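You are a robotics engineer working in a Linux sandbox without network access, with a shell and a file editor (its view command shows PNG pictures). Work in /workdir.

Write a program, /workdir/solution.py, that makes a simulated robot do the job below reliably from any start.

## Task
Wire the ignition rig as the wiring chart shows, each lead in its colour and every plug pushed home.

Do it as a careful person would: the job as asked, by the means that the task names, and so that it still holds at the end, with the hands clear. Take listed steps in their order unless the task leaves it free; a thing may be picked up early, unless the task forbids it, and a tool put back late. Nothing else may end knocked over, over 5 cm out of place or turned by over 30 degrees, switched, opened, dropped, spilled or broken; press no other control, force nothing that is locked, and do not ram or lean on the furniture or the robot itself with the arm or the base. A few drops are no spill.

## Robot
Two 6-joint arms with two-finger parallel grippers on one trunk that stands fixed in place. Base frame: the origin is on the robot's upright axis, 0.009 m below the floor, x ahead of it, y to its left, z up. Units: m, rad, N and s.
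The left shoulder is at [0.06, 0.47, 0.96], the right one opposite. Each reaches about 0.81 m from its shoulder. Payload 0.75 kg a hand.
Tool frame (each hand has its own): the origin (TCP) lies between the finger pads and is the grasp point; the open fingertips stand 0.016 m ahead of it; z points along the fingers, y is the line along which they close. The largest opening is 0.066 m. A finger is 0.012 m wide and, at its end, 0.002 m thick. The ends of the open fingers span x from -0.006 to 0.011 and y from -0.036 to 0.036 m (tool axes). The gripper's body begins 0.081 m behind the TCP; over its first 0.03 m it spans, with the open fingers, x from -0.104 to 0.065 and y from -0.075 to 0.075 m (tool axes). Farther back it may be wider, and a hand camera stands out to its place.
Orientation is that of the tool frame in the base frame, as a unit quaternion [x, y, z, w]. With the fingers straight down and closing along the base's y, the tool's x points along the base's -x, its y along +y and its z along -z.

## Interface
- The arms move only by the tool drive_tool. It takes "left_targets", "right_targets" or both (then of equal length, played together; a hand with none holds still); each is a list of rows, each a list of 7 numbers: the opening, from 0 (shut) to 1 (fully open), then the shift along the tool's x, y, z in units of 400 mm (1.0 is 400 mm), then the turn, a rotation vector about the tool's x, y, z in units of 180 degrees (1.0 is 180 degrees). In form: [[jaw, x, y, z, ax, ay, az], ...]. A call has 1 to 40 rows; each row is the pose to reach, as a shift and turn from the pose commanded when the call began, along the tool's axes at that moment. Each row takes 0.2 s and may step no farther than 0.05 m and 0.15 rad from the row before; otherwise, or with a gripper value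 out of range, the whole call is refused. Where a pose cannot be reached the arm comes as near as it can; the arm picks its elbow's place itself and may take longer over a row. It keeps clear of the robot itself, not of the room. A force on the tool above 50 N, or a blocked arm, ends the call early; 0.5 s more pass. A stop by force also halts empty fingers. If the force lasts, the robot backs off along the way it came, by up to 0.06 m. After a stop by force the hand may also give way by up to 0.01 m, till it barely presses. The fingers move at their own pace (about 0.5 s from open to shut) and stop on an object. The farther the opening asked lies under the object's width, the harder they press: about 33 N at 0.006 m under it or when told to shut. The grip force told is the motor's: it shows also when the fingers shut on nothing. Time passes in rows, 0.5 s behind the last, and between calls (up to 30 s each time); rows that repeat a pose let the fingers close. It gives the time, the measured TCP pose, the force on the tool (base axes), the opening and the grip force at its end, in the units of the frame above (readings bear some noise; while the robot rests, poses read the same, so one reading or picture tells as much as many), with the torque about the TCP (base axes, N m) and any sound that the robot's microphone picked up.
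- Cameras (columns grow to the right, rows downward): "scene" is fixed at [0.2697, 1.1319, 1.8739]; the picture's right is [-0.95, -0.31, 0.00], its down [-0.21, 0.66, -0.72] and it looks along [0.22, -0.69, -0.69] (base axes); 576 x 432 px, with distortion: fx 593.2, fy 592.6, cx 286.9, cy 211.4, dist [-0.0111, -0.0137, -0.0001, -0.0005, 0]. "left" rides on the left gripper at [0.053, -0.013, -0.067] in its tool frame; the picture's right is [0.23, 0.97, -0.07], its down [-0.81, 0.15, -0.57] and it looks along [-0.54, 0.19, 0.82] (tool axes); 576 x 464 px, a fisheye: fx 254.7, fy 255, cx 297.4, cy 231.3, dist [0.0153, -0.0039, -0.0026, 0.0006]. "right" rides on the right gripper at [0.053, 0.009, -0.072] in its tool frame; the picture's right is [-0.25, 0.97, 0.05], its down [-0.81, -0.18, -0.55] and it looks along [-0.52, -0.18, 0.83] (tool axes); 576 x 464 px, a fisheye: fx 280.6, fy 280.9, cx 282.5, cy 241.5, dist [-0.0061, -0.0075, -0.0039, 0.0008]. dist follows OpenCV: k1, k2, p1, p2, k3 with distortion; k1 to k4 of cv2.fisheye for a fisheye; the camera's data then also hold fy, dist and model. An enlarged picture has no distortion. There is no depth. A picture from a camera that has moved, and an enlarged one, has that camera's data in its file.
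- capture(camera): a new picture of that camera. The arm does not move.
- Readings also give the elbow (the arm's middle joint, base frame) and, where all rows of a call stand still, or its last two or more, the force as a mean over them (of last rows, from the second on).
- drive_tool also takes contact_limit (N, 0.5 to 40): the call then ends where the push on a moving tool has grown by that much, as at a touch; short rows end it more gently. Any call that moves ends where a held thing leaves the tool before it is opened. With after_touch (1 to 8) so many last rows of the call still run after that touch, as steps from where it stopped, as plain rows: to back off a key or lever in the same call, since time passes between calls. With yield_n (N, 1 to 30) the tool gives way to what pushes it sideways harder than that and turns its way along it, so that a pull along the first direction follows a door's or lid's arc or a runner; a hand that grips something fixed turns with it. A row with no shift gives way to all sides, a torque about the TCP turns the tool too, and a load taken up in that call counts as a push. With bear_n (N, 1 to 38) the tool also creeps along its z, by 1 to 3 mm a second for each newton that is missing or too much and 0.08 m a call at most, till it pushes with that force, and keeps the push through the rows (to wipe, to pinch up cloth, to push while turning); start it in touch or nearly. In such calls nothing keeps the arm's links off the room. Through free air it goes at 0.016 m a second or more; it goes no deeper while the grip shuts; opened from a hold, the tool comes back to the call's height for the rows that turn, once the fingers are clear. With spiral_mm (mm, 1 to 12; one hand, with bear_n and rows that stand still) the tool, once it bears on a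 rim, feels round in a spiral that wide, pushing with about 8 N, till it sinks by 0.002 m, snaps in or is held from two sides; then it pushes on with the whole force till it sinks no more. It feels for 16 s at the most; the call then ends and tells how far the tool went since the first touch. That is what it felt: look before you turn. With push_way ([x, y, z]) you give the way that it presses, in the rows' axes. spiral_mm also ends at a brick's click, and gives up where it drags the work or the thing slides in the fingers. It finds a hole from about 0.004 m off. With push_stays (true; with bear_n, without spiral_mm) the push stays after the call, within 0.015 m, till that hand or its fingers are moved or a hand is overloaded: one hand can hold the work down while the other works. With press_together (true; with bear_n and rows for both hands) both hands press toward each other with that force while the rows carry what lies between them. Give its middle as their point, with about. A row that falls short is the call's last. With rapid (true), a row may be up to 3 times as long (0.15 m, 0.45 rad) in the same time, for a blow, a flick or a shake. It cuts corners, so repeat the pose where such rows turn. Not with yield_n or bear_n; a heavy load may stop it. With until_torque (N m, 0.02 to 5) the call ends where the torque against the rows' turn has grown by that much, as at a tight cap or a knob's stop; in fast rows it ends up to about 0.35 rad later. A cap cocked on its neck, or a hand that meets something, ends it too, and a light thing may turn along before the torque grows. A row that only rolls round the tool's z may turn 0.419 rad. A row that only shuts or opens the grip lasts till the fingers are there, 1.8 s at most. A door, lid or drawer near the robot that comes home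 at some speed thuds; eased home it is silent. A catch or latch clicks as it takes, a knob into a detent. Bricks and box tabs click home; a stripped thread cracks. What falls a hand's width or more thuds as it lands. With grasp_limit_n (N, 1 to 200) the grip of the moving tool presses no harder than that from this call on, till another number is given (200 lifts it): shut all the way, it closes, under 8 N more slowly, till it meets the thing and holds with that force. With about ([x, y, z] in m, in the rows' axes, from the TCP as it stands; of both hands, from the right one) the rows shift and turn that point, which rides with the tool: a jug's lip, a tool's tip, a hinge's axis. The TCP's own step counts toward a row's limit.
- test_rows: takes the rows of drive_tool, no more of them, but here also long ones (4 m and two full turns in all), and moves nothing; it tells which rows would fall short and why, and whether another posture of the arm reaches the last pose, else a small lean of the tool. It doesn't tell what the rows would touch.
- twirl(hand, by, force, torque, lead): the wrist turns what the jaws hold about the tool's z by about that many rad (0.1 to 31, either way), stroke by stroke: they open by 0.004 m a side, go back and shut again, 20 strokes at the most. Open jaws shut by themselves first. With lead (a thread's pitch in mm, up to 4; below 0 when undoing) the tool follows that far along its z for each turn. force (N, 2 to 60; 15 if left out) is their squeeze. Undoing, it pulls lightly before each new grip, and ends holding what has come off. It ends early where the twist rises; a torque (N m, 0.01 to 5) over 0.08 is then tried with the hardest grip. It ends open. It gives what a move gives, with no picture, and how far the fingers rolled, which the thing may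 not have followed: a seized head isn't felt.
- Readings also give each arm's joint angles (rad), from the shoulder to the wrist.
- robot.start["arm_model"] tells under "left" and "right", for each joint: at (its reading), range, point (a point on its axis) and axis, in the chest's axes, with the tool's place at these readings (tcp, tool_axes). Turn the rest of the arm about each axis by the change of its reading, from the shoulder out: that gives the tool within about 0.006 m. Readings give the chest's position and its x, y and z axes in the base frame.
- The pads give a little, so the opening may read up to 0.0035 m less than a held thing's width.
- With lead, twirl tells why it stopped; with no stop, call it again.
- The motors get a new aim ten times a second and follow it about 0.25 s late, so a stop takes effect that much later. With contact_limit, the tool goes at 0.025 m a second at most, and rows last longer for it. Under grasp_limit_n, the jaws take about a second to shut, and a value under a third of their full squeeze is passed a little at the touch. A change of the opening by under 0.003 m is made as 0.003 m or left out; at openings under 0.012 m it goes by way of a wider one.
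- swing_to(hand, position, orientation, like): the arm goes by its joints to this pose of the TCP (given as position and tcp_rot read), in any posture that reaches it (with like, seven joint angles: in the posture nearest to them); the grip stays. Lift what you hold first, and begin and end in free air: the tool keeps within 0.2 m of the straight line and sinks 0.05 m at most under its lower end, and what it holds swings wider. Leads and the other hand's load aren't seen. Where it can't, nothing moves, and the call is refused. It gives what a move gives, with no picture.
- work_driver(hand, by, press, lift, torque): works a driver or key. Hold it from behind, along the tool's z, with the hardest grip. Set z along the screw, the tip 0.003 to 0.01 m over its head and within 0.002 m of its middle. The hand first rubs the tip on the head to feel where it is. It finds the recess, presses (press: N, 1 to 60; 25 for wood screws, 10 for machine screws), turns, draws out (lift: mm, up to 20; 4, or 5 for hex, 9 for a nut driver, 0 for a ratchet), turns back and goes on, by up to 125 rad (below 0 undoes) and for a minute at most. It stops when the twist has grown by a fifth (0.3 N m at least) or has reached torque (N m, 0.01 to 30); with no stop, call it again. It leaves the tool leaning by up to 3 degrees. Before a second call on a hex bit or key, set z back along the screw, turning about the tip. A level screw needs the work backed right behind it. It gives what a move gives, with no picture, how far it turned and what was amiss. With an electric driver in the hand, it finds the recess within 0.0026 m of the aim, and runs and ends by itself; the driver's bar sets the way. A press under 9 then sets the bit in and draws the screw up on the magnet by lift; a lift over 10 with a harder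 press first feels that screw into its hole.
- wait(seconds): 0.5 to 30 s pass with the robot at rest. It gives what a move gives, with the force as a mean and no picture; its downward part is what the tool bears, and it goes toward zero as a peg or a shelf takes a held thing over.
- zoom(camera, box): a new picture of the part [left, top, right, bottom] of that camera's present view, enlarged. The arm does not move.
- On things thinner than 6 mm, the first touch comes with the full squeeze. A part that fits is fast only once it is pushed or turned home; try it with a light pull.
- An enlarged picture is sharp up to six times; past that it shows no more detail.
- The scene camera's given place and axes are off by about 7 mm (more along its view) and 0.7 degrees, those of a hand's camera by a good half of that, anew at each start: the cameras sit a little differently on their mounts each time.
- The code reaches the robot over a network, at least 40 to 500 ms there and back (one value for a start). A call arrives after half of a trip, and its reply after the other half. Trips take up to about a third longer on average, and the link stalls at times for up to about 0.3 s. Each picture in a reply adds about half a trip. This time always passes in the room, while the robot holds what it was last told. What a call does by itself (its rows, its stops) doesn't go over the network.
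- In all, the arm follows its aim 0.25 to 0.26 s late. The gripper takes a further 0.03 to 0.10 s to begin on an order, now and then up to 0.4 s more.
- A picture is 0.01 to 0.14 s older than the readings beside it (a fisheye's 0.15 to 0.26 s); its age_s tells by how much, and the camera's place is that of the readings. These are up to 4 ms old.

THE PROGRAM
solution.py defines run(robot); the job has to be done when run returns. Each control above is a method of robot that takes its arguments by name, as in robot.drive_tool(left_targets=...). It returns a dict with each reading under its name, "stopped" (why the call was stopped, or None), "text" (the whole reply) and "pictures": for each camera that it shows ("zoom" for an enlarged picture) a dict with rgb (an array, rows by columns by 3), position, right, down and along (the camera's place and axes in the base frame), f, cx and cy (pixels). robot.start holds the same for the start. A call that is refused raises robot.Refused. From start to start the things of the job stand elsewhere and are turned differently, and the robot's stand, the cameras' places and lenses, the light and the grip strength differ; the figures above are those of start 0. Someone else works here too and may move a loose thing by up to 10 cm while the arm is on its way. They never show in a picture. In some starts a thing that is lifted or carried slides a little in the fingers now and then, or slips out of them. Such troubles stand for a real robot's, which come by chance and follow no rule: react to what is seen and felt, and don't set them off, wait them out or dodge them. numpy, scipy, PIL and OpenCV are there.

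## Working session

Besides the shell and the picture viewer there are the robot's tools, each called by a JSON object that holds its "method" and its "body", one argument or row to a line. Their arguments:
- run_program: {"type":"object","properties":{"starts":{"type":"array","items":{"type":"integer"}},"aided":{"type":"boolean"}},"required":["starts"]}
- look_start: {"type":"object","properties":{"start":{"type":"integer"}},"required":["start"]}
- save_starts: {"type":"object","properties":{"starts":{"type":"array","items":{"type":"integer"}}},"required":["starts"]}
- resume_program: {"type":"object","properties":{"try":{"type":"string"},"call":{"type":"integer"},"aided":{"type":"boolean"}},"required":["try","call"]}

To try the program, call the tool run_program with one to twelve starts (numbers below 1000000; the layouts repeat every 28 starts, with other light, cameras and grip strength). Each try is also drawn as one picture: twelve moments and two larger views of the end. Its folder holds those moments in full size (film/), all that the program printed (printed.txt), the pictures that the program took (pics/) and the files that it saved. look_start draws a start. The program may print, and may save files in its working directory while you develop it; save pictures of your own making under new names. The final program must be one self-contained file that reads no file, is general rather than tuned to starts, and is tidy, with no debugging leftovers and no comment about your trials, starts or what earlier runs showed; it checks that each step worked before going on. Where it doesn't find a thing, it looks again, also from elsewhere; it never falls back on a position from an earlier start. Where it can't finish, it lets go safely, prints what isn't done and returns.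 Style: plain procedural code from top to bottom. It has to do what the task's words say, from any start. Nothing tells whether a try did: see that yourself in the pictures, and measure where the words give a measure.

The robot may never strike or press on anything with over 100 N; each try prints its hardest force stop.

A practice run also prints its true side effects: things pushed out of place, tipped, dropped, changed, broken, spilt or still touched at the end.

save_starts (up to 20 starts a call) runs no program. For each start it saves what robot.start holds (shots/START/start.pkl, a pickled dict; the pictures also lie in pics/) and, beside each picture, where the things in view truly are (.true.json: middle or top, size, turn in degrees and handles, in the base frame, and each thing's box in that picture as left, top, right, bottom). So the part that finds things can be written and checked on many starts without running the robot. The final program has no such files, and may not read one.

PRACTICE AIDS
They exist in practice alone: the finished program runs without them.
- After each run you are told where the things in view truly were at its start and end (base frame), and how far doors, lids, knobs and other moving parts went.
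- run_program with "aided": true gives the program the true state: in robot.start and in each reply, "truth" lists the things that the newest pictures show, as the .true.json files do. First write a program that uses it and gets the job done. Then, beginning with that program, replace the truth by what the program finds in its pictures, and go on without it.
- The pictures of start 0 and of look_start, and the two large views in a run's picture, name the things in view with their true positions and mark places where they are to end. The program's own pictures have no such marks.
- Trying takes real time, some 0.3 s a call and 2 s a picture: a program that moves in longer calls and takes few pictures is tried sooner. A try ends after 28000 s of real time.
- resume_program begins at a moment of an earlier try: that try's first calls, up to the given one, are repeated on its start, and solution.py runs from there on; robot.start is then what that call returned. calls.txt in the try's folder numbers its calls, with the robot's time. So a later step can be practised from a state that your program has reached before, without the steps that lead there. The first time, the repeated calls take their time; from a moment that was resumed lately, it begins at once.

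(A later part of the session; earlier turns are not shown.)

```bash
cd /workdir && cat src/30_*.py src/40_*.py src/50_*.py
```

```text
# ---------------------------------------------------------------- pictures

def given_pose(picture):
    R = np.stack([picture["right"], picture["down"], picture["along"]], axis=1)
    return pose(Rotation.from_matrix(R).as_matrix(), picture["position"])


def look(hand, target, spread):
    """An undistorted picture toward a point; spread is the tangent of half the picture's angle."""
    lens = arms[hand]["lens"]
    camera = tool_pose(hand) @ mount_of(hand)
    ahead = placed(np.linalg.inv(camera), target)
    middle = ahead[:2] / max(ahead[2], 0.5 * length(ahead))
    size = np.array(lens["rgb"].shape[1::-1])
    half = np.full(2, spread * 0.7)
    centre = unit(middle) * np.arctan(length(middle))
    for _ in range(20):  # the box in the fisheye whose corners span the wanted square
        corners = centre + half * np.array([[-1, -1], [-1, 1], [1, -1], [1, 1]])
        flat = unit(corners) * np.tan(np.minimum(length(corners), 1.2))[:, None]
        half = half * (2 * spread / np.ptp(flat, axis=0)) ** 0.4
        centre = centre + 0.25 * (middle - (flat.min(axis=0) + flat.max(axis=0)) / 2)
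    low = np.clip((centre - half) * lens["f"] + [lens["cx"], lens["cy"]], 0, size - 40)
    high = np.clip((centre + half) * lens["f"] + [lens["cx"], lens["cy"]], low + 40, size)
    picture = job["robot"].zoom(camera=hand, box=[int(v) for v in (*low, *high)])["pictures"]["zoom"]
    return prepared(dict(rgb=picture["rgb"], f=picture["f"], centre=np.array([picture["cx"], picture["cy"]]) - 0.3,
                         pose=camera, hand=hand, q=arms[hand]["q"],
                         hands=[(np.linalg.inv(tool_pose(h)) @ camera, arms[h]["opening"]) for h in HANDS]))


def prepared(view):
    """Add the smoothed picture and its edge field (edge strength times the doubled edge angle)."""
    view["smooth"] = cv2.GaussianBlur(view["rgb"].astype(np.float32), (0, 0), 0.7)
    gx, gy = (cv2.Sobel(view["smooth"], -1, *order, scale=0.125) for order in ((1, 0), (0, 1)))
    xx, yy, xy = (gx * gx).sum(axis=2), (gy * gy).sum(axis=2), (gx * gy).sum(axis=2)
    strength = np.sqrt(xx + yy)
    view["field"] = np.dstack([xx - yy, 2 * xy]) / (strength * (strength + 12) + 1e-6)[..., None]
    return view


def pixels(view, points, camera=None):
    local = placed(np.linalg.inv(view["pose"] if camera is None else camera), points)
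    return local[..., :2] / np.maximum(local[..., 2:], 1e-3) * view["f"] + view["centre"]


def inside(view, uv, margin=2):
    return np.all((uv > margin) & (uv < np.array(view["rgb"].shape[1::-1]) - 1 - margin), axis=-1)


def sample(image, uv, border=cv2.BORDER_REPLICATE):
    return cv2.remap(image, np.clip(uv, -3e4, 3e4).astype(np.float32), None, cv2.INTER_LINEAR, borderMode=border)


def outline(view, points, tangents):
    """The pixels of points on an edge and the edge's normals in the picture."""
    uv = pixels(view, points)
    along = unit(pixels(view, points + tangents * 1e-5) - uv)
    return uv, along[:, ::-1] * [1, -1]


def outline_scores(view, uv, normals, reach):
    """How well an outline meets edges for each shift up to reach (columns, rows)."""
    ru, rv = reach
    field = cv2.split(cv2.copyMakeBorder(view["field"], rv, rv, ru, ru, cv2.BORDER_CONSTANT))
    scores = np.zeros((2 * rv + 1, 2 * ru + 1), np.float32)
    for (u, v), (a, b) in zip(np.rint(uv).astype(int), normals):
        for part, share in zip(field, (a * a - b * b, 2 * a * b)):
            cv2.scaleAdd(part[v:v + 2 * rv + 1, u:u + 2 * ru + 1], share, scores, scores)
    return scores / len(uv)


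def peaks(scores, least, count, apart=5):
    """Columns and rows of the highest local maxima."""
    rows, columns = np.nonzero((scores >= cv2.dilate(scores, np.ones((apart, apart)))) & (scores > least))
    best = np.argsort(-scores[rows, columns])[:count]
    return np.stack([columns[best], rows[best]], axis=1)


def edges_near(view, uv, normals, reach):
    """The offset along each normal to the clearest edge within reach, and that edge's strength."""
    t = np.arange(-np.ceil(2 * reach) - 2, np.ceil(2 * reach) + 3) / 2
    colours = cv2.remap(view["smooth"], (uv[:, None] + normals[:, None] * t[:, None]).astype(np.float32), None,
                        cv2.INTER_CUBIC, borderMode=cv2.BORDER_REPLICATE)
    change = colours[:, 2:] - colours[:, :-2]
    slope = length(2 * change - change.mean(axis=2, keepdims=True))
    middle = slope[:, 1:-1] * (slope[:, 1:-1] >= np.maximum(slope[:, :-2], slope[:, 2:]))
    at = (middle / (middle + 15) * (1 - 0.4 * (t[2:-2] / reach) ** 2)).argmax(axis=1) + 1
    before, top, after = (slope[np.arange(len(uv)), at + k] for k in (-1, 0, 1))
    between = np.clip(0.5 * (before - after) / np.minimum(before - 2 * top + after, -1e-3), -1, 1)
    return t[at + 1] + between * 0.5, top * (top >= np.maximum(before, after))


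def outline_shift(view, uv, normals):
    """The small shift that lays a closed outline on its edges, and how well it then fits."""
    shift = np.zeros(3)
    A = np.column_stack([normals, np.ones(len(uv))])
    for reach, slack in ((2, 1.5), (1.5, 0.7), (1.5, 0.4)):
        offset, strength = edges_near(view, uv + shift[:2] + normals * shift[2], normals, reach)
        weight = np.minimum(strength / 12, 1) / np.hypot(1, offset / slack)
        B = A.T * weight ** 2
        shift += np.linalg.solve(B @ A + np.eye(3) * 0.1, B @ offset)
    return shift[:2], weight.mean()


# ---------------------------------------------------------------- the rig
# The rig's frame lies on the bench under the middle of the row of cylinders, with x away from the
# distributor and y toward cylinder 1. Its measures are those of a rig of size 1.

SOCKETS = {name: np.array(place) / 1000 for name, place in {
    "cylinder 1": (0, 132, 108), "cylinder 2": (0, 44, 108), "cylinder 3": (0, -44, 108),
    "cylinder 4": (0, -132, 108), "far left tower": (-126.4, -24.1, 132), "far right tower": (-126.4, -68.1, 132),
    "near left tower": (-170.4, -24.1, 132), "near right tower": (-170.4, -68.1, 132),
    "centre tower": (-148.4, -46.1, 138.1), "coil tower": (-136.2, 71.6, 142.2), "coil plus": (-162.8, 94.1, 133),
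    "coil minus": (-162.8, 49.1, 133), "feed": (-148.3, 158.6, 88), "points": (-148.3, -117.7, 88)}.items()}
WIRING = [("red", "cylinder 1", "far left tower"), ("red", "cylinder 2", "near left tower"),
          ("red", "cylinder 3", "far right tower"), ("red", "cylinder 4", "near right tower"),
          ("blue", "coil tower", "centre tower"), ("green", "points", "coil minus"), ("yellow", "feed", "coil plus")]
HOLES = {"long": 0.0063, "short": 0.0043, "bullet": 0.003}


def plug_for(socket):
    return "long" if "cylinder" in socket else "short" if "tower" in socket else "bullet"


def lead_of(socket):
    """The colour of a socket's lead, and the socket at its other end."""
    return next((colour, b if socket == a else a) for colour, a, b in WIRING if socket in (a, b))


def ring(radius, count=32):
    out = heading(np.arange(count) * 2 * np.pi / count)
    return out * radius, np.cross(UP, out)


def polygon(corners, count):
    sides = np.roll(corners, -1, axis=0) - corners
    share = (np.arange(count)[:, None] + 1) / (count + 1)
    return (corners[:, None] + sides[:, None] * share).reshape(-1, 3), np.repeat(unit(sides), count, axis=0)


def oblong(a, b):
    return polygon(np.array([[a, b, 0], [-a, b, 0], [-a, -b, 0], [a, -b, 0]]), 8)


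# Flat marks by which the rig is seen: name, middle, outline and how exact (m) each is.
MARKS = [(name, place, ring(HOLES[plug_for(name)]), 0.0001) for name, place in SOCKETS.items()]
MARKS += [("label", (0, 0.1627 - 0.088 * k, 0.104), oblong(0.0131, 0.0101), 0.0001) for k in range(4)]
MARKS += [("label", (-0.1463, -0.0123, 0.1136), oblong(0.0068, 0.0054), 0.0001),
          ("label", (-0.181, 0.1586, 0.0726), oblong(0.0071, 0.0202), 0.0001)]
MARKS += [("bolt", (x, y, 0.0227), polygon(ring(0.006, 6)[0], 4), 0.0007) for x in (-0.0744, -0.2003)
          for y in (-0.1903, 0.1903)]
MARKS += [("bolt", (x, 0.082 * k, 0.1144), polygon(ring(0.005, 6)[0], 4), 0.0007) for x in (-0.046, 0.046)
          for k in range(-2, 3)]

JOINT_PLAY = np.array([0.014, 0.002, 0.002, 0.004, 0.004, 0.004])
ERROR_SPREAD = np.array([0.02] * 3 + [0.06] * 3 + [0.005] * 2 + [0.004] * 3 + [0.007] * 3)
RIG_SPREAD = np.array([0.02, 0.02, 0.015, 0.05, 0.05])


def rig_frame(rig=None):
    x, y, z, yaw, size = job["rig"] if rig is None else rig
    return pose(about(2, yaw) * size, [x, y, z])


def on_rig(points):
    return placed(rig_frame(), points)


def bench():
    return job["rig"][2]


def size():
    return job["rig"][4]


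def camera_spread(view):
    """The covariance of a calibrated camera's pose."""
    hand, q = view["hand"], view["q"]
    J = gap(tool_pose(hand, q) @ mount_of(hand), tool_pose(hand, q + np.diag(JOINT_PLAY) * 0.01) @ mount_of(hand))
    return J.T @ J * 1e4 + np.diag([0.0007] * 3 + [0.001] * 3) ** 2


def find_marks(view, spread):
    """Candidates for the marks in view: place, pixel, score, exactness (px) and the mark's number."""
    found = []
    for number, (name, middle, (points, tangents), exact) in enumerate(MARKS):
        place = on_rig(middle)
        sight = place - view["pose"][:3, 3]
        if name in job["plugged"] or unit(sight)[2] > -0.2 or unit(sight) @ view["pose"][:3, 2] < 0.3:
            continue
        uv, normals = outline(view, on_rig(points + middle), tangents @ rig_frame()[:3, :3].T)
        if not inside(view, uv).all() or np.ptp(uv, axis=0).max() < 7:
            continue
        pixel, J = slopes(lambda d: pixels(view, place, nudged(view["pose"], d)), np.zeros(6), 1e-5)
        reach = np.clip(2.5 * np.sqrt(np.diag(J @ spread @ J.T)) + 3, 0, 150).astype(int)
        scores = outline_scores(view, uv, normals, reach)
        for peak in peaks(scores, 0.25, 3 if reach.max() > 8 else 1):
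            shift, fit = outline_shift(view, uv + peak - reach, normals)
            if fit > 0.45:
                found.append((place, pixel + peak - reach + shift, scores[peak[1], peak[0]],
                              np.hypot(0.3, exact * view["f"] / length(sight)), number))
    return [np.array(column) for column in zip(*found)]


def agreeing_marks(misses, J, scores, exact, numbers, spread):
    """The best set of candidates that one camera pose explains, gathered greedily from several seeds."""
    best, best_gain = [], 0
    noise = np.eye(2) * exact[:, None, None] ** 2
    for seed in np.argsort(-scores)[:12]:
        d, P, chosen, total = np.zeros(6), spread, [], 0
        while True:
            S = J @ P @ np.swapaxes(J, 1, 2) + noise
            miss = misses - J @ d
            unlikely = np.einsum("ni,nij,nj->n", miss, np.linalg.inv(S), miss)
            gain = 16 * scores - 0.5 * unlikely - 0.5 * np.log(np.linalg.det(S))
            gain[np.isin(numbers, numbers[chosen]) | (unlikely > 12)] = -99
            k = gain.argmax() if chosen else seed
            if chosen and gain[k] < 0:
                break
            K = P @ J[k].T @ np.linalg.inv(S[k])
            d, P, total = d + K @ miss[k], P - K @ J[k] @ P, total + gain[k]
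            chosen.append(k)
        if total > best_gain:
            best, best_gain = chosen, total
    return best


def locate(view, spread=None):
    """Correct a view's camera pose by the rig's marks; gives the names of the marks that were used."""
    spread = camera_spread(view) if spread is None else spread
    start, search = view["pose"], spread
    for slack in (2.5, 0.5):
        candidates = find_marks(view, search)
        if candidates:
            places, uv, scores, exact, numbers = candidates
            expected, J = slopes(lambda d: pixels(view, places, nudged(view["pose"], d)), np.zeros(6), 1e-5)
            chosen = agreeing_marks(uv - expected, J, scores, exact + slack, numbers, search)
        if not candidates or not chosen:
            view["pose"] = start
            return []
        d = gap(start, view["pose"])
        for _ in range(5):
            expected, J = slopes(lambda d: pixels(view, places[chosen], nudged(start, d)), d, 1e-5)
            miss = uv[chosen] - expected
            weight = 1 / (exact[chosen] ** 2 + np.minimum(length(miss), 6) ** 2 / 3)
            sureness = np.einsum("n,nia,nib->ab", weight, J, J)
            search = np.linalg.inv(sureness + np.linalg.inv(spread))
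            d = d + search @ (np.einsum("n,nia,ni->a", weight, J, miss) - np.linalg.solve(spread, d))
        view.update(pose=nudged(start, d), sureness=sureness)
        search = np.linalg.inv(sureness / 25 + np.linalg.inv(spread))
    return [MARKS[k][0] for k in numbers[chosen]]


def spot_rig(view):
    """The rig's rough place and turn, from its two blue covers."""
    cell = 0.004
    X, Y = np.meshgrid(np.arange(0.25, 0.95, cell), np.arange(-0.5, 0.5, cell), indexing="ij")
    colour = sample(view["smooth"], pixels(view, np.dstack([X, Y, X * 0 + bench() + 0.105])), cv2.BORDER_CONSTANT)
    blue = np.clip((colour[..., 2] - colour[..., 0]) / (colour.sum(axis=2) + 60), -0.02, 0.15)
    u, v = np.mgrid[-60:61, -60:61] * cell
    found = []
    for yaw in np.radians(np.arange(-60, 61, 2)):
        x, y = np.abs(u * np.cos(yaw) + v * np.sin(yaw)), np.abs(v * np.cos(yaw) - u * np.sin(yaw))
        covers, around = (x > 0.03) & (x < 0.06) & (y < 0.167), (x < 0.09) & (y < 0.2)
        scores = cv2.filter2D(blue, -1, (covers - around * covers.sum() / around.sum()).astype(np.float32))
        found.append((scores.max(), X.flat[scores.argmax()], Y.flat[scores.argmax()], yaw))
    _, x, y, yaw = max(found)
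    return np.array([x, y, bench(), yaw, 1.0])


def camera_on_rig(hand, q, unknowns):
    """The camera's pose in the frame of a rig of size 1, for the unknowns of the calibration."""
    errors = unknowns[5:19] if hand == "left" else unknowns[19:]
    T = np.linalg.inv(rig_frame(unknowns[:5])) @ tool_pose(hand, q, errors) @ mount_of(hand, errors)
    return pose(T[..., :3, :3] * unknowns[4], T[..., :3, 3])


def calibrate(view):
    """Add a view of the rig to the fit of the rig's place and size and of both arms' errors."""
    hand = view["hand"]
    x = np.concatenate([job["rig"], arms["left"]["errors"], arms["right"]["errors"]])
    expected, before = camera_on_rig(hand, view["q"], x), view["pose"]
    _, J = slopes(lambda x: gap(expected, camera_on_rig(hand, view["q"], x)), x, 1e-6)
    if len(locate(view, camera_spread(view) + 1.5 * J @ job["doubt"] @ J.T)) < 10:
        return False
    noise = camera_spread(view) / 4 + np.linalg.inv(view["sureness"])
    job["sightings"].append((hand, view["q"], nudged(expected, gap(before, view["pose"]) / ([size()] * 3 + [1] * 3)),
                             np.linalg.inv(np.linalg.cholesky(noise))))
    groups = [(h, *map(np.array, zip(*[s[1:] for s in job["sightings"] if s[0] == h])))
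              for h in HANDS if any(s[0] == h for s in job["sightings"])]

    def misses(x):
        return np.concatenate([np.einsum("nij,nj->ni", W, gap(seen, camera_on_rig(h, q, x)))
                               for h, q, seen, W in groups])

    prior = 1 / np.concatenate([RIG_SPREAD, ERROR_SPREAD, ERROR_SPREAD]) ** 2
    for round_ in range(4):
        miss, J = slopes(misses, x, 1e-6)
        weight = 1 / (1 + (length(miss) / 4) ** 2 * (round_ > 0))
        job["doubt"] = np.linalg.inv(np.einsum("n,nia,nib->ab", weight, J, J) + np.diag(prior))
        x = x - job["doubt"] @ (np.einsum("n,nia,ni->a", weight, J, miss) + prior * (x - np.pad(job["spotted"], (0, 28))))
    job["rig"], arms["left"]["errors"], arms["right"]["errors"] = x[:5], x[5:19], x[19:]
    return True


# ---------------------------------------------------------------- seeing plugs
# A plug's frame has its origin at the tip of the pin and its z axis pointing out of the pin.

PLUGS = {kind: dict(zip(("pin", "pin radius", "length", "radius", "end radius"), np.array(measures) / 1000))
         for kind, measures in {"long": (27.65, 5.87, 60.45, 11.65, 4.75), "short": (14.25, 3.77, 49.3, 9.0, 4.8),
                                "bullet": (12.2, 2.5, 41.1, 8.15, 3.25)}.items()}
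PADS = np.array([0.0025, 0, 0.004])  # the middle of the pads in the tool frame
TINTS = {"black": (0.02, 0.07), "red": (0.75, 0.05), "blue": (-0.3, -0.33), "yellow": (0.22, 0.85),
         "green": (-0.5, 0.5), "wood": (0.13, 0.37)}  # the logarithms of red / green and of green / blue


def measure(kind, name):
    return PLUGS[kind][name] * size()


def profile(kind):
    """The corners of a plug's outline: how far each lies behind the tip, and its radius."""
    pin, pin_radius, end, radius, end_radius = PLUGS[kind].values()
    grooves = [(pin + 0.0042 + 0.00255 * k, radius - 0.00062 * (k % 2)) for k in range(7)]
    return size() * np.array([(0, 0), (1e-6, pin_radius / 2), (0.00205, pin_radius), (pin, pin_radius),
                              (pin + 1e-6, radius - 0.0007), (pin + 0.001, radius), *grooves, (end - 0.0081, radius),
                              (end, end_radius), (end + 1e-6, end_radius - 0.0013), (end + 1e-5, end_radius - 0.0013)])


def silhouette(kind, eye, step):
    """Points and tangents of a plug's outline as seen from eye, all in the plug's frame."""
    back, radius = profile(kind).T
    away, toward = np.hypot(eye[0], eye[1]), np.arctan2(eye[1], eye[0])
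    flare = np.diff(radius) / np.diff(back)
    limb = (radius[:-1] - flare * (back[:-1] + eye[2])) / away  # a face is seen where cos(angle) > limb
    at = np.arange(step / 2, back[-1], step)
    face = np.searchsorted(back, at) - 1
    at, face = (np.tile(v[np.abs(limb[face]) < 1], 2) for v in (at, face))
    out = heading(toward + np.arccos(limb[face]) * np.repeat([1, -1], len(at) // 2))
    points = [out * np.interp(at, back, radius)[:, None] - UP * at[:, None]]
    tangents = [out * flare[face, None] - UP]
    for k in range(1, len(back) - 1):
        angle = np.linspace(-np.pi, np.pi, int(2 * np.pi * radius[k] / step) + 4, endpoint=False)
        seen_before, seen_after = np.cos(angle) > limb[k - 1], np.cos(angle) > limb[k]
        rim = (seen_before != seen_after) & (flare[k] < flare[k - 1])
        if max(abs(flare[k - 1]), abs(flare[k])) < 100:
            rim &= np.abs(np.cos(angle)) < 0.6
        out = heading(toward + angle[rim | (seen_before & seen_after & (flare[k] - flare[k - 1] > 100))])
        points.append(out * radius[k] - UP * back[k])
        tangents.append(np.cross(UP, out))
    points, tangents = np.vstack(points), np.vstack(tangents)
    ray = points[:, None] + unit(eye - points)[:, None] * np.arange(0.001, 0.03, 0.001)[:, None]
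    room = length(ray[..., :2]) - np.interp(-ray[..., 2], back, radius, left=0)
    seen = room.min(axis=1) > -0.00005
    return points[seen], tangents[seen]


def behind_fingers(view, points):
    """Which points the fingers of either hand hide in a view."""
    hidden = np.zeros(len(points), bool)
    for camera, opening in view["hands"]:
        rays = placed(camera @ np.linalg.inv(view["pose"]), points) - camera[:3, 3]
        for pad in (opening / 2 + 0.0005, -opening / 2 - 0.0005):
            share = (pad - camera[1, 3]) / (rays[:, 1] + 1e-12)
            x, _, z = (camera[:3, 3] + rays * share[:, None]).T
            hidden |= (share > 0) & (share < 1) & (np.abs(z + 0.03) < 0.047) & (np.abs(x - 0.002) < 0.016 - 0.37 * z)
    return hidden


def sunk(points):
    """Which points lie within a socket."""
    offsets = points[:, None] - on_rig(np.array(list(SOCKETS.values())))
    return np.any((length(offsets[..., :2]) < 0.0075) & (offsets[..., 2] < 0.001), axis=1)


def plug_outline(view, kind, T, step):
    points, tangents = silhouette(kind, placed(np.linalg.inv(T), view["pose"][:3, 3]), step)
    uv, normals = outline(view, placed(T, points), tangents @ T[:3, :3].T)
    keep = inside(view, uv) & ~behind_fingers(view, placed(T, points)) & ~sunk(placed(T, points))
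    return points[keep], uv[keep], normals[keep]


def fit_plug(view, kind, T, spread, reach=0.003, expected=None):
    """Lay a plug's outline on the edges in a view; gives its pose and the share of the outline that fits."""
    expected = T if expected is None else expected
    prior = np.linalg.inv(spread)
    for round_, narrowing in enumerate((1, 1, 0.8, 0.6, 0.45, 0.3, 0.2, 0.1, 0, 0)):
        per_metre = view["f"] / length(T[:3, 3] - view["pose"][:3, 3])
        points, uv, normals = plug_outline(view, kind, T, np.clip(2 / per_metre, 0.0006, 0.0012))
        if len(uv) < 30:
            return T, 0.0
        if round_ == 0:
            span = max(int(reach * per_metre), 2)
            scores = cv2.GaussianBlur(outline_scores(view, uv, normals, [span] * 2), (0, 0), min(reach, 0.005) * per_metre / 8)
            offset, weight = normals @ (np.array(cv2.minMaxLoc(scores)[3]) - span), 1 / span
        else:
            span = max(min(reach, 0.003) * narrowing * per_metre, 2)
            offset, strength = edges_near(view, uv, normals, span)
            weight = np.minimum(strength / 8, 1) / (1 + (offset / (0.5 * span)) ** 2) ** 2 / (0.5 * span) ** 2
        _, J = slopes(lambda d: np.sum(pixels(view, placed(nudged(T, d), points)) * normals, axis=1), np.zeros(6), 1e-6)
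        T = nudged(T, np.linalg.solve(prior + (J.T * weight) @ J, prior @ gap(T, expected) + (J.T * weight) @ offset))
    return T, np.mean((np.abs(offset) < 0.6 + 0.0001 * per_metre) * np.clip(strength / 4 - 0.5, 0, 1))


def spread_of(T, shift, turn):
    """The covariance of a pose, in its own axes, from spreads along and about the base's axes."""
    R = np.kron(np.eye(2), T[:3, :3])
    return R.T @ np.diag(np.concatenate([np.broadcast_to(shift, 3), np.broadcast_to(turn, 3)]) ** 2) @ R


def tint_at(view, T, behind):
    """The name of the colour on a plug's axis, at some distances behind its tip."""
    rgb = sample(view["smooth"], pixels(view, placed(T, -UP * np.reshape(behind, (-1, 1))))[None])[0]
    tint = np.median(-np.diff(np.log(rgb + 3), axis=1), axis=0)
    return min(TINTS, key=lambda name: length(tint - TINTS[name]))


def colour_of(view, kind, T):
    """The colour of a plug's lead, or None if the colours are not those of such a plug."""
    end = measure(kind, "length")
    body = tint_at(view, T, np.linspace(measure(kind, "pin") + 0.005, end - 0.008, 7))
    if kind == "bullet":
        return body if body in ("yellow", "green") else None
    lead = tint_at(view, T, end + np.linspace(0.004, 0.011, 5))
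    return lead if body == "black" and lead in (("red", "blue") if kind == "short" else ("red",)) else None


def turned_view(view, R, f):
    """The same picture as a camera with the axes R and the focal length f would have taken it."""
    rays = np.array([[*((np.array(corner) * view["rgb"].shape[1::-1] - view["centre"]) / view["f"]), 1]
                     for corner in ((0, 0), (0, 1), (1, 0), (1, 1))]) @ view["pose"][:3, :3].T @ R
    corners = np.clip(rays[:, :2] / np.maximum(rays[:, 2:], 0.01), -1.3, 1.3) * f
    columns, rows = np.maximum(np.ptp(corners, axis=0).astype(int), 100)
    grid = np.dstack([*np.meshgrid(np.arange(columns), np.arange(rows)), np.full((rows, columns), f)])
    uv = pixels(view, (grid + [*corners.min(axis=0), 0]) @ R.T + view["pose"][:3, 3])
    rgb = sample(cv2.GaussianBlur(view["rgb"], (0, 0), 0.45 * view["f"] / f), uv)
    turned = prepared(dict(rgb=rgb, f=f, centre=-corners.min(axis=0), pose=pose(R, view["pose"][:3, 3])))
    turned["field"] *= inside(view, uv)[..., None]
    return turned


def likely_plugs(flat, kind, colours, guesses, count):
    """Slide each guessed pose across a view; gives the poses whose outlines meet the most edges."""
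    found = []
    for T in guesses:
        points, tangents = silhouette(kind, placed(np.linalg.inv(T), flat["pose"][:3, 3]), 0.002)
        uv, normals = outline(flat, placed(T, points), tangents @ T[:3, :3].T)
        reach = np.array(flat["rgb"].shape[1::-1]) // 2
        middle = np.rint(uv.mean(axis=0))
        if not inside(flat, uv - middle + reach).all():
            continue
        scores = outline_scores(flat, uv - middle + reach, normals, reach)
        depth = placed(np.linalg.inv(flat["pose"]), placed(T, points.mean(axis=0)))[2]
        for peak in peaks(scores, 0.15, 12, 9):
            found.append((scores[peak[1], peak[0]], peak,
                          shifted(T, flat["pose"][:3, :2] @ (peak - middle) * depth / flat["f"])))
    chosen = []
    for _, peak, T in sorted(found, key=lambda item: -item[0]):
        if (len(chosen) < count and sum(length(peak - other) < 10 for other, _ in chosen) < 3
                and colour_of(flat, kind, T) in colours and not seems_seated(flat, T)):
            chosen.append((peak, T))
    return [T for _, T in chosen]


def grip_point(plug):
    return placed(plug["pose"], -UP * (measure(plug["kind"], "pin") + measure(plug["kind"], "length") - 0.004) / 2)


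def distinct(plugs):
    """The best of each group of sightings of one plug."""
    kept = []
    for plug in sorted(plugs, key=lambda plug: -plug["fit"]):
        if all(length(grip_point(plug) - grip_point(other)) > 0.016 for other in kept):
            kept.append(plug)
    return kept


def plugs_on_bench(view, near):
    """The plugs that lie on the bench in a view from above."""
    eye = view["pose"][:3, 3]
    flat = turned_view(view, axes(-UP, view["pose"][:3, 0]), (eye[2] - bench()) / 0.0015)
    plugs = []
    for kind in PLUGS:
        below = np.array([near[0], near[1], bench() + measure(kind, "radius") - 0.001])
        guesses = [pose(axes(way, UP), below + way * 0.025) for way in heading(np.radians(np.arange(0, 360, 9)))]
        for T in likely_plugs(flat, kind, LEADS, guesses, 14):
            T, fit = fit_plug(view, kind, T, spread_of(T, (0.01, 0.01, 0.005), (0.08, 0.08, 0.2)), 0.004)
            if fit > 0.55 and colour_of(view, kind, T):
                plugs.append(dict(kind=kind, colour=colour_of(view, kind, T), pose=T, fit=fit))
    return distinct(plugs)


def plug_in_air(view, kind, colour, near):
    """The plug that hangs near a place, or None."""
    eye = view["pose"][:3, 3]
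    R = axes((near - eye) * [1, 1, 0], UP)
    flat = turned_view(view, R, min((near - eye) @ R[:, 2] / 0.0014, view["f"]))
    ways = [unit(R @ [-1, aside, away]) for aside in np.tan(np.radians(np.arange(-50, 51, 10))) for away in (-0.5, 0, 0.5)]
    guesses = [pose(axes(way, R[:, 2]), eye + (near - eye) * 1.13 ** k + way * 0.025) for way in ways for k in range(-4, 4)]
    plugs = []
    for T in likely_plugs(flat, kind, [colour], guesses, 12):
        T, fit = fit_plug(view, kind, T, spread_of(T, 0.03, 0.3))
        if fit > 0.55 and colour_of(view, kind, T) == colour and T[2, 3] > bench() + 0.04:
            plugs.append(dict(kind=kind, colour=colour, pose=T, fit=fit))
    return max(plugs, key=lambda plug: plug["fit"], default=None)


def seat_of(socket):
    """The pose of a plug that is home in a socket."""
    return pose(axes(-UP, [1, 0, 0]), on_rig(SOCKETS[socket]) - UP * measure(plug_for(socket), "pin"))


def seems_seated(view, T):
    """Whether what looks like a plug at T may be one that stands in a socket."""
    eye = view["pose"][:3, 3]
    sight = unit(placed(T, -UP * 0.03) - eye)
    return any(length(np.cross(on_rig(SOCKETS[name]) + UP * 0.015 - eye, sight)) < 0.016 for name in job["plugged"])


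def pivoted(T, point, axis, angles):
    R = rotation(np.outer(angles, axis))
    return pose(R, point - R @ point) @ T


def best_fit(views, kind, starts, spread, reach):
    """Fit a plug from one start after another, the expected pose first, until it fits well."""
    best = starts[0], 0.0
    for start in starts:
        for view in views:
            T, fit = fit_plug(view, kind, start, spread, reach, starts[0])
            if fit > 0.4:
                T, fit = fit_plug(view, kind, T, spread, 0.001, starts[0])
            miss = gap(starts[0], T)
            fit -= 0.003 * miss @ np.linalg.solve(spread, miss)
            if fit > best[1]:
                best = T, fit
        if best[1] > 0.78:
            break
    return best


def fit_free(view, kind, T, reach):
    """Fit a plug that nothing holds, from several leans and distances, which one view tells least well."""
    middle = placed(T, -UP * 0.025)
    sight = unit(middle - view["pose"][:3, 3])
    starts = [shifted(leaning, sight * farther) for farther in (0, -0.6 * reach, 0.6 * reach)
              for leaning in pivoted(T, middle, unit(np.cross(T[:3, 2], sight)), (0, -0.12, 0.12))]
    return best_fit([view], kind, starts, spread_of(T, reach, 0.2), reach)


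def fit_held(view, hand, T, play, pivot):
    """Fit the plug in a hand, which may have squeezed it narrower and let it slide and pivot between the pads."""
    tool = tool_pose(hand)
    squeezed = dict(view, pose=tool @ np.diag([1, 1 / 0.94, 1, 1]) @ np.linalg.inv(tool) @ view["pose"])
    starts = pivoted(T, placed(tool, PADS), tool[:3, 1], pivot * np.array([0, -0.6, 0.6, -1.2, 1.2, -2, 2]))
    spread = spread_of(np.linalg.inv(tool) @ T, play, (0.03, pivot, 0.03))
    return best_fit([squeezed, view], arms[hand]["holds"]["kind"], starts, spread, 1.5 * np.max(play))
```

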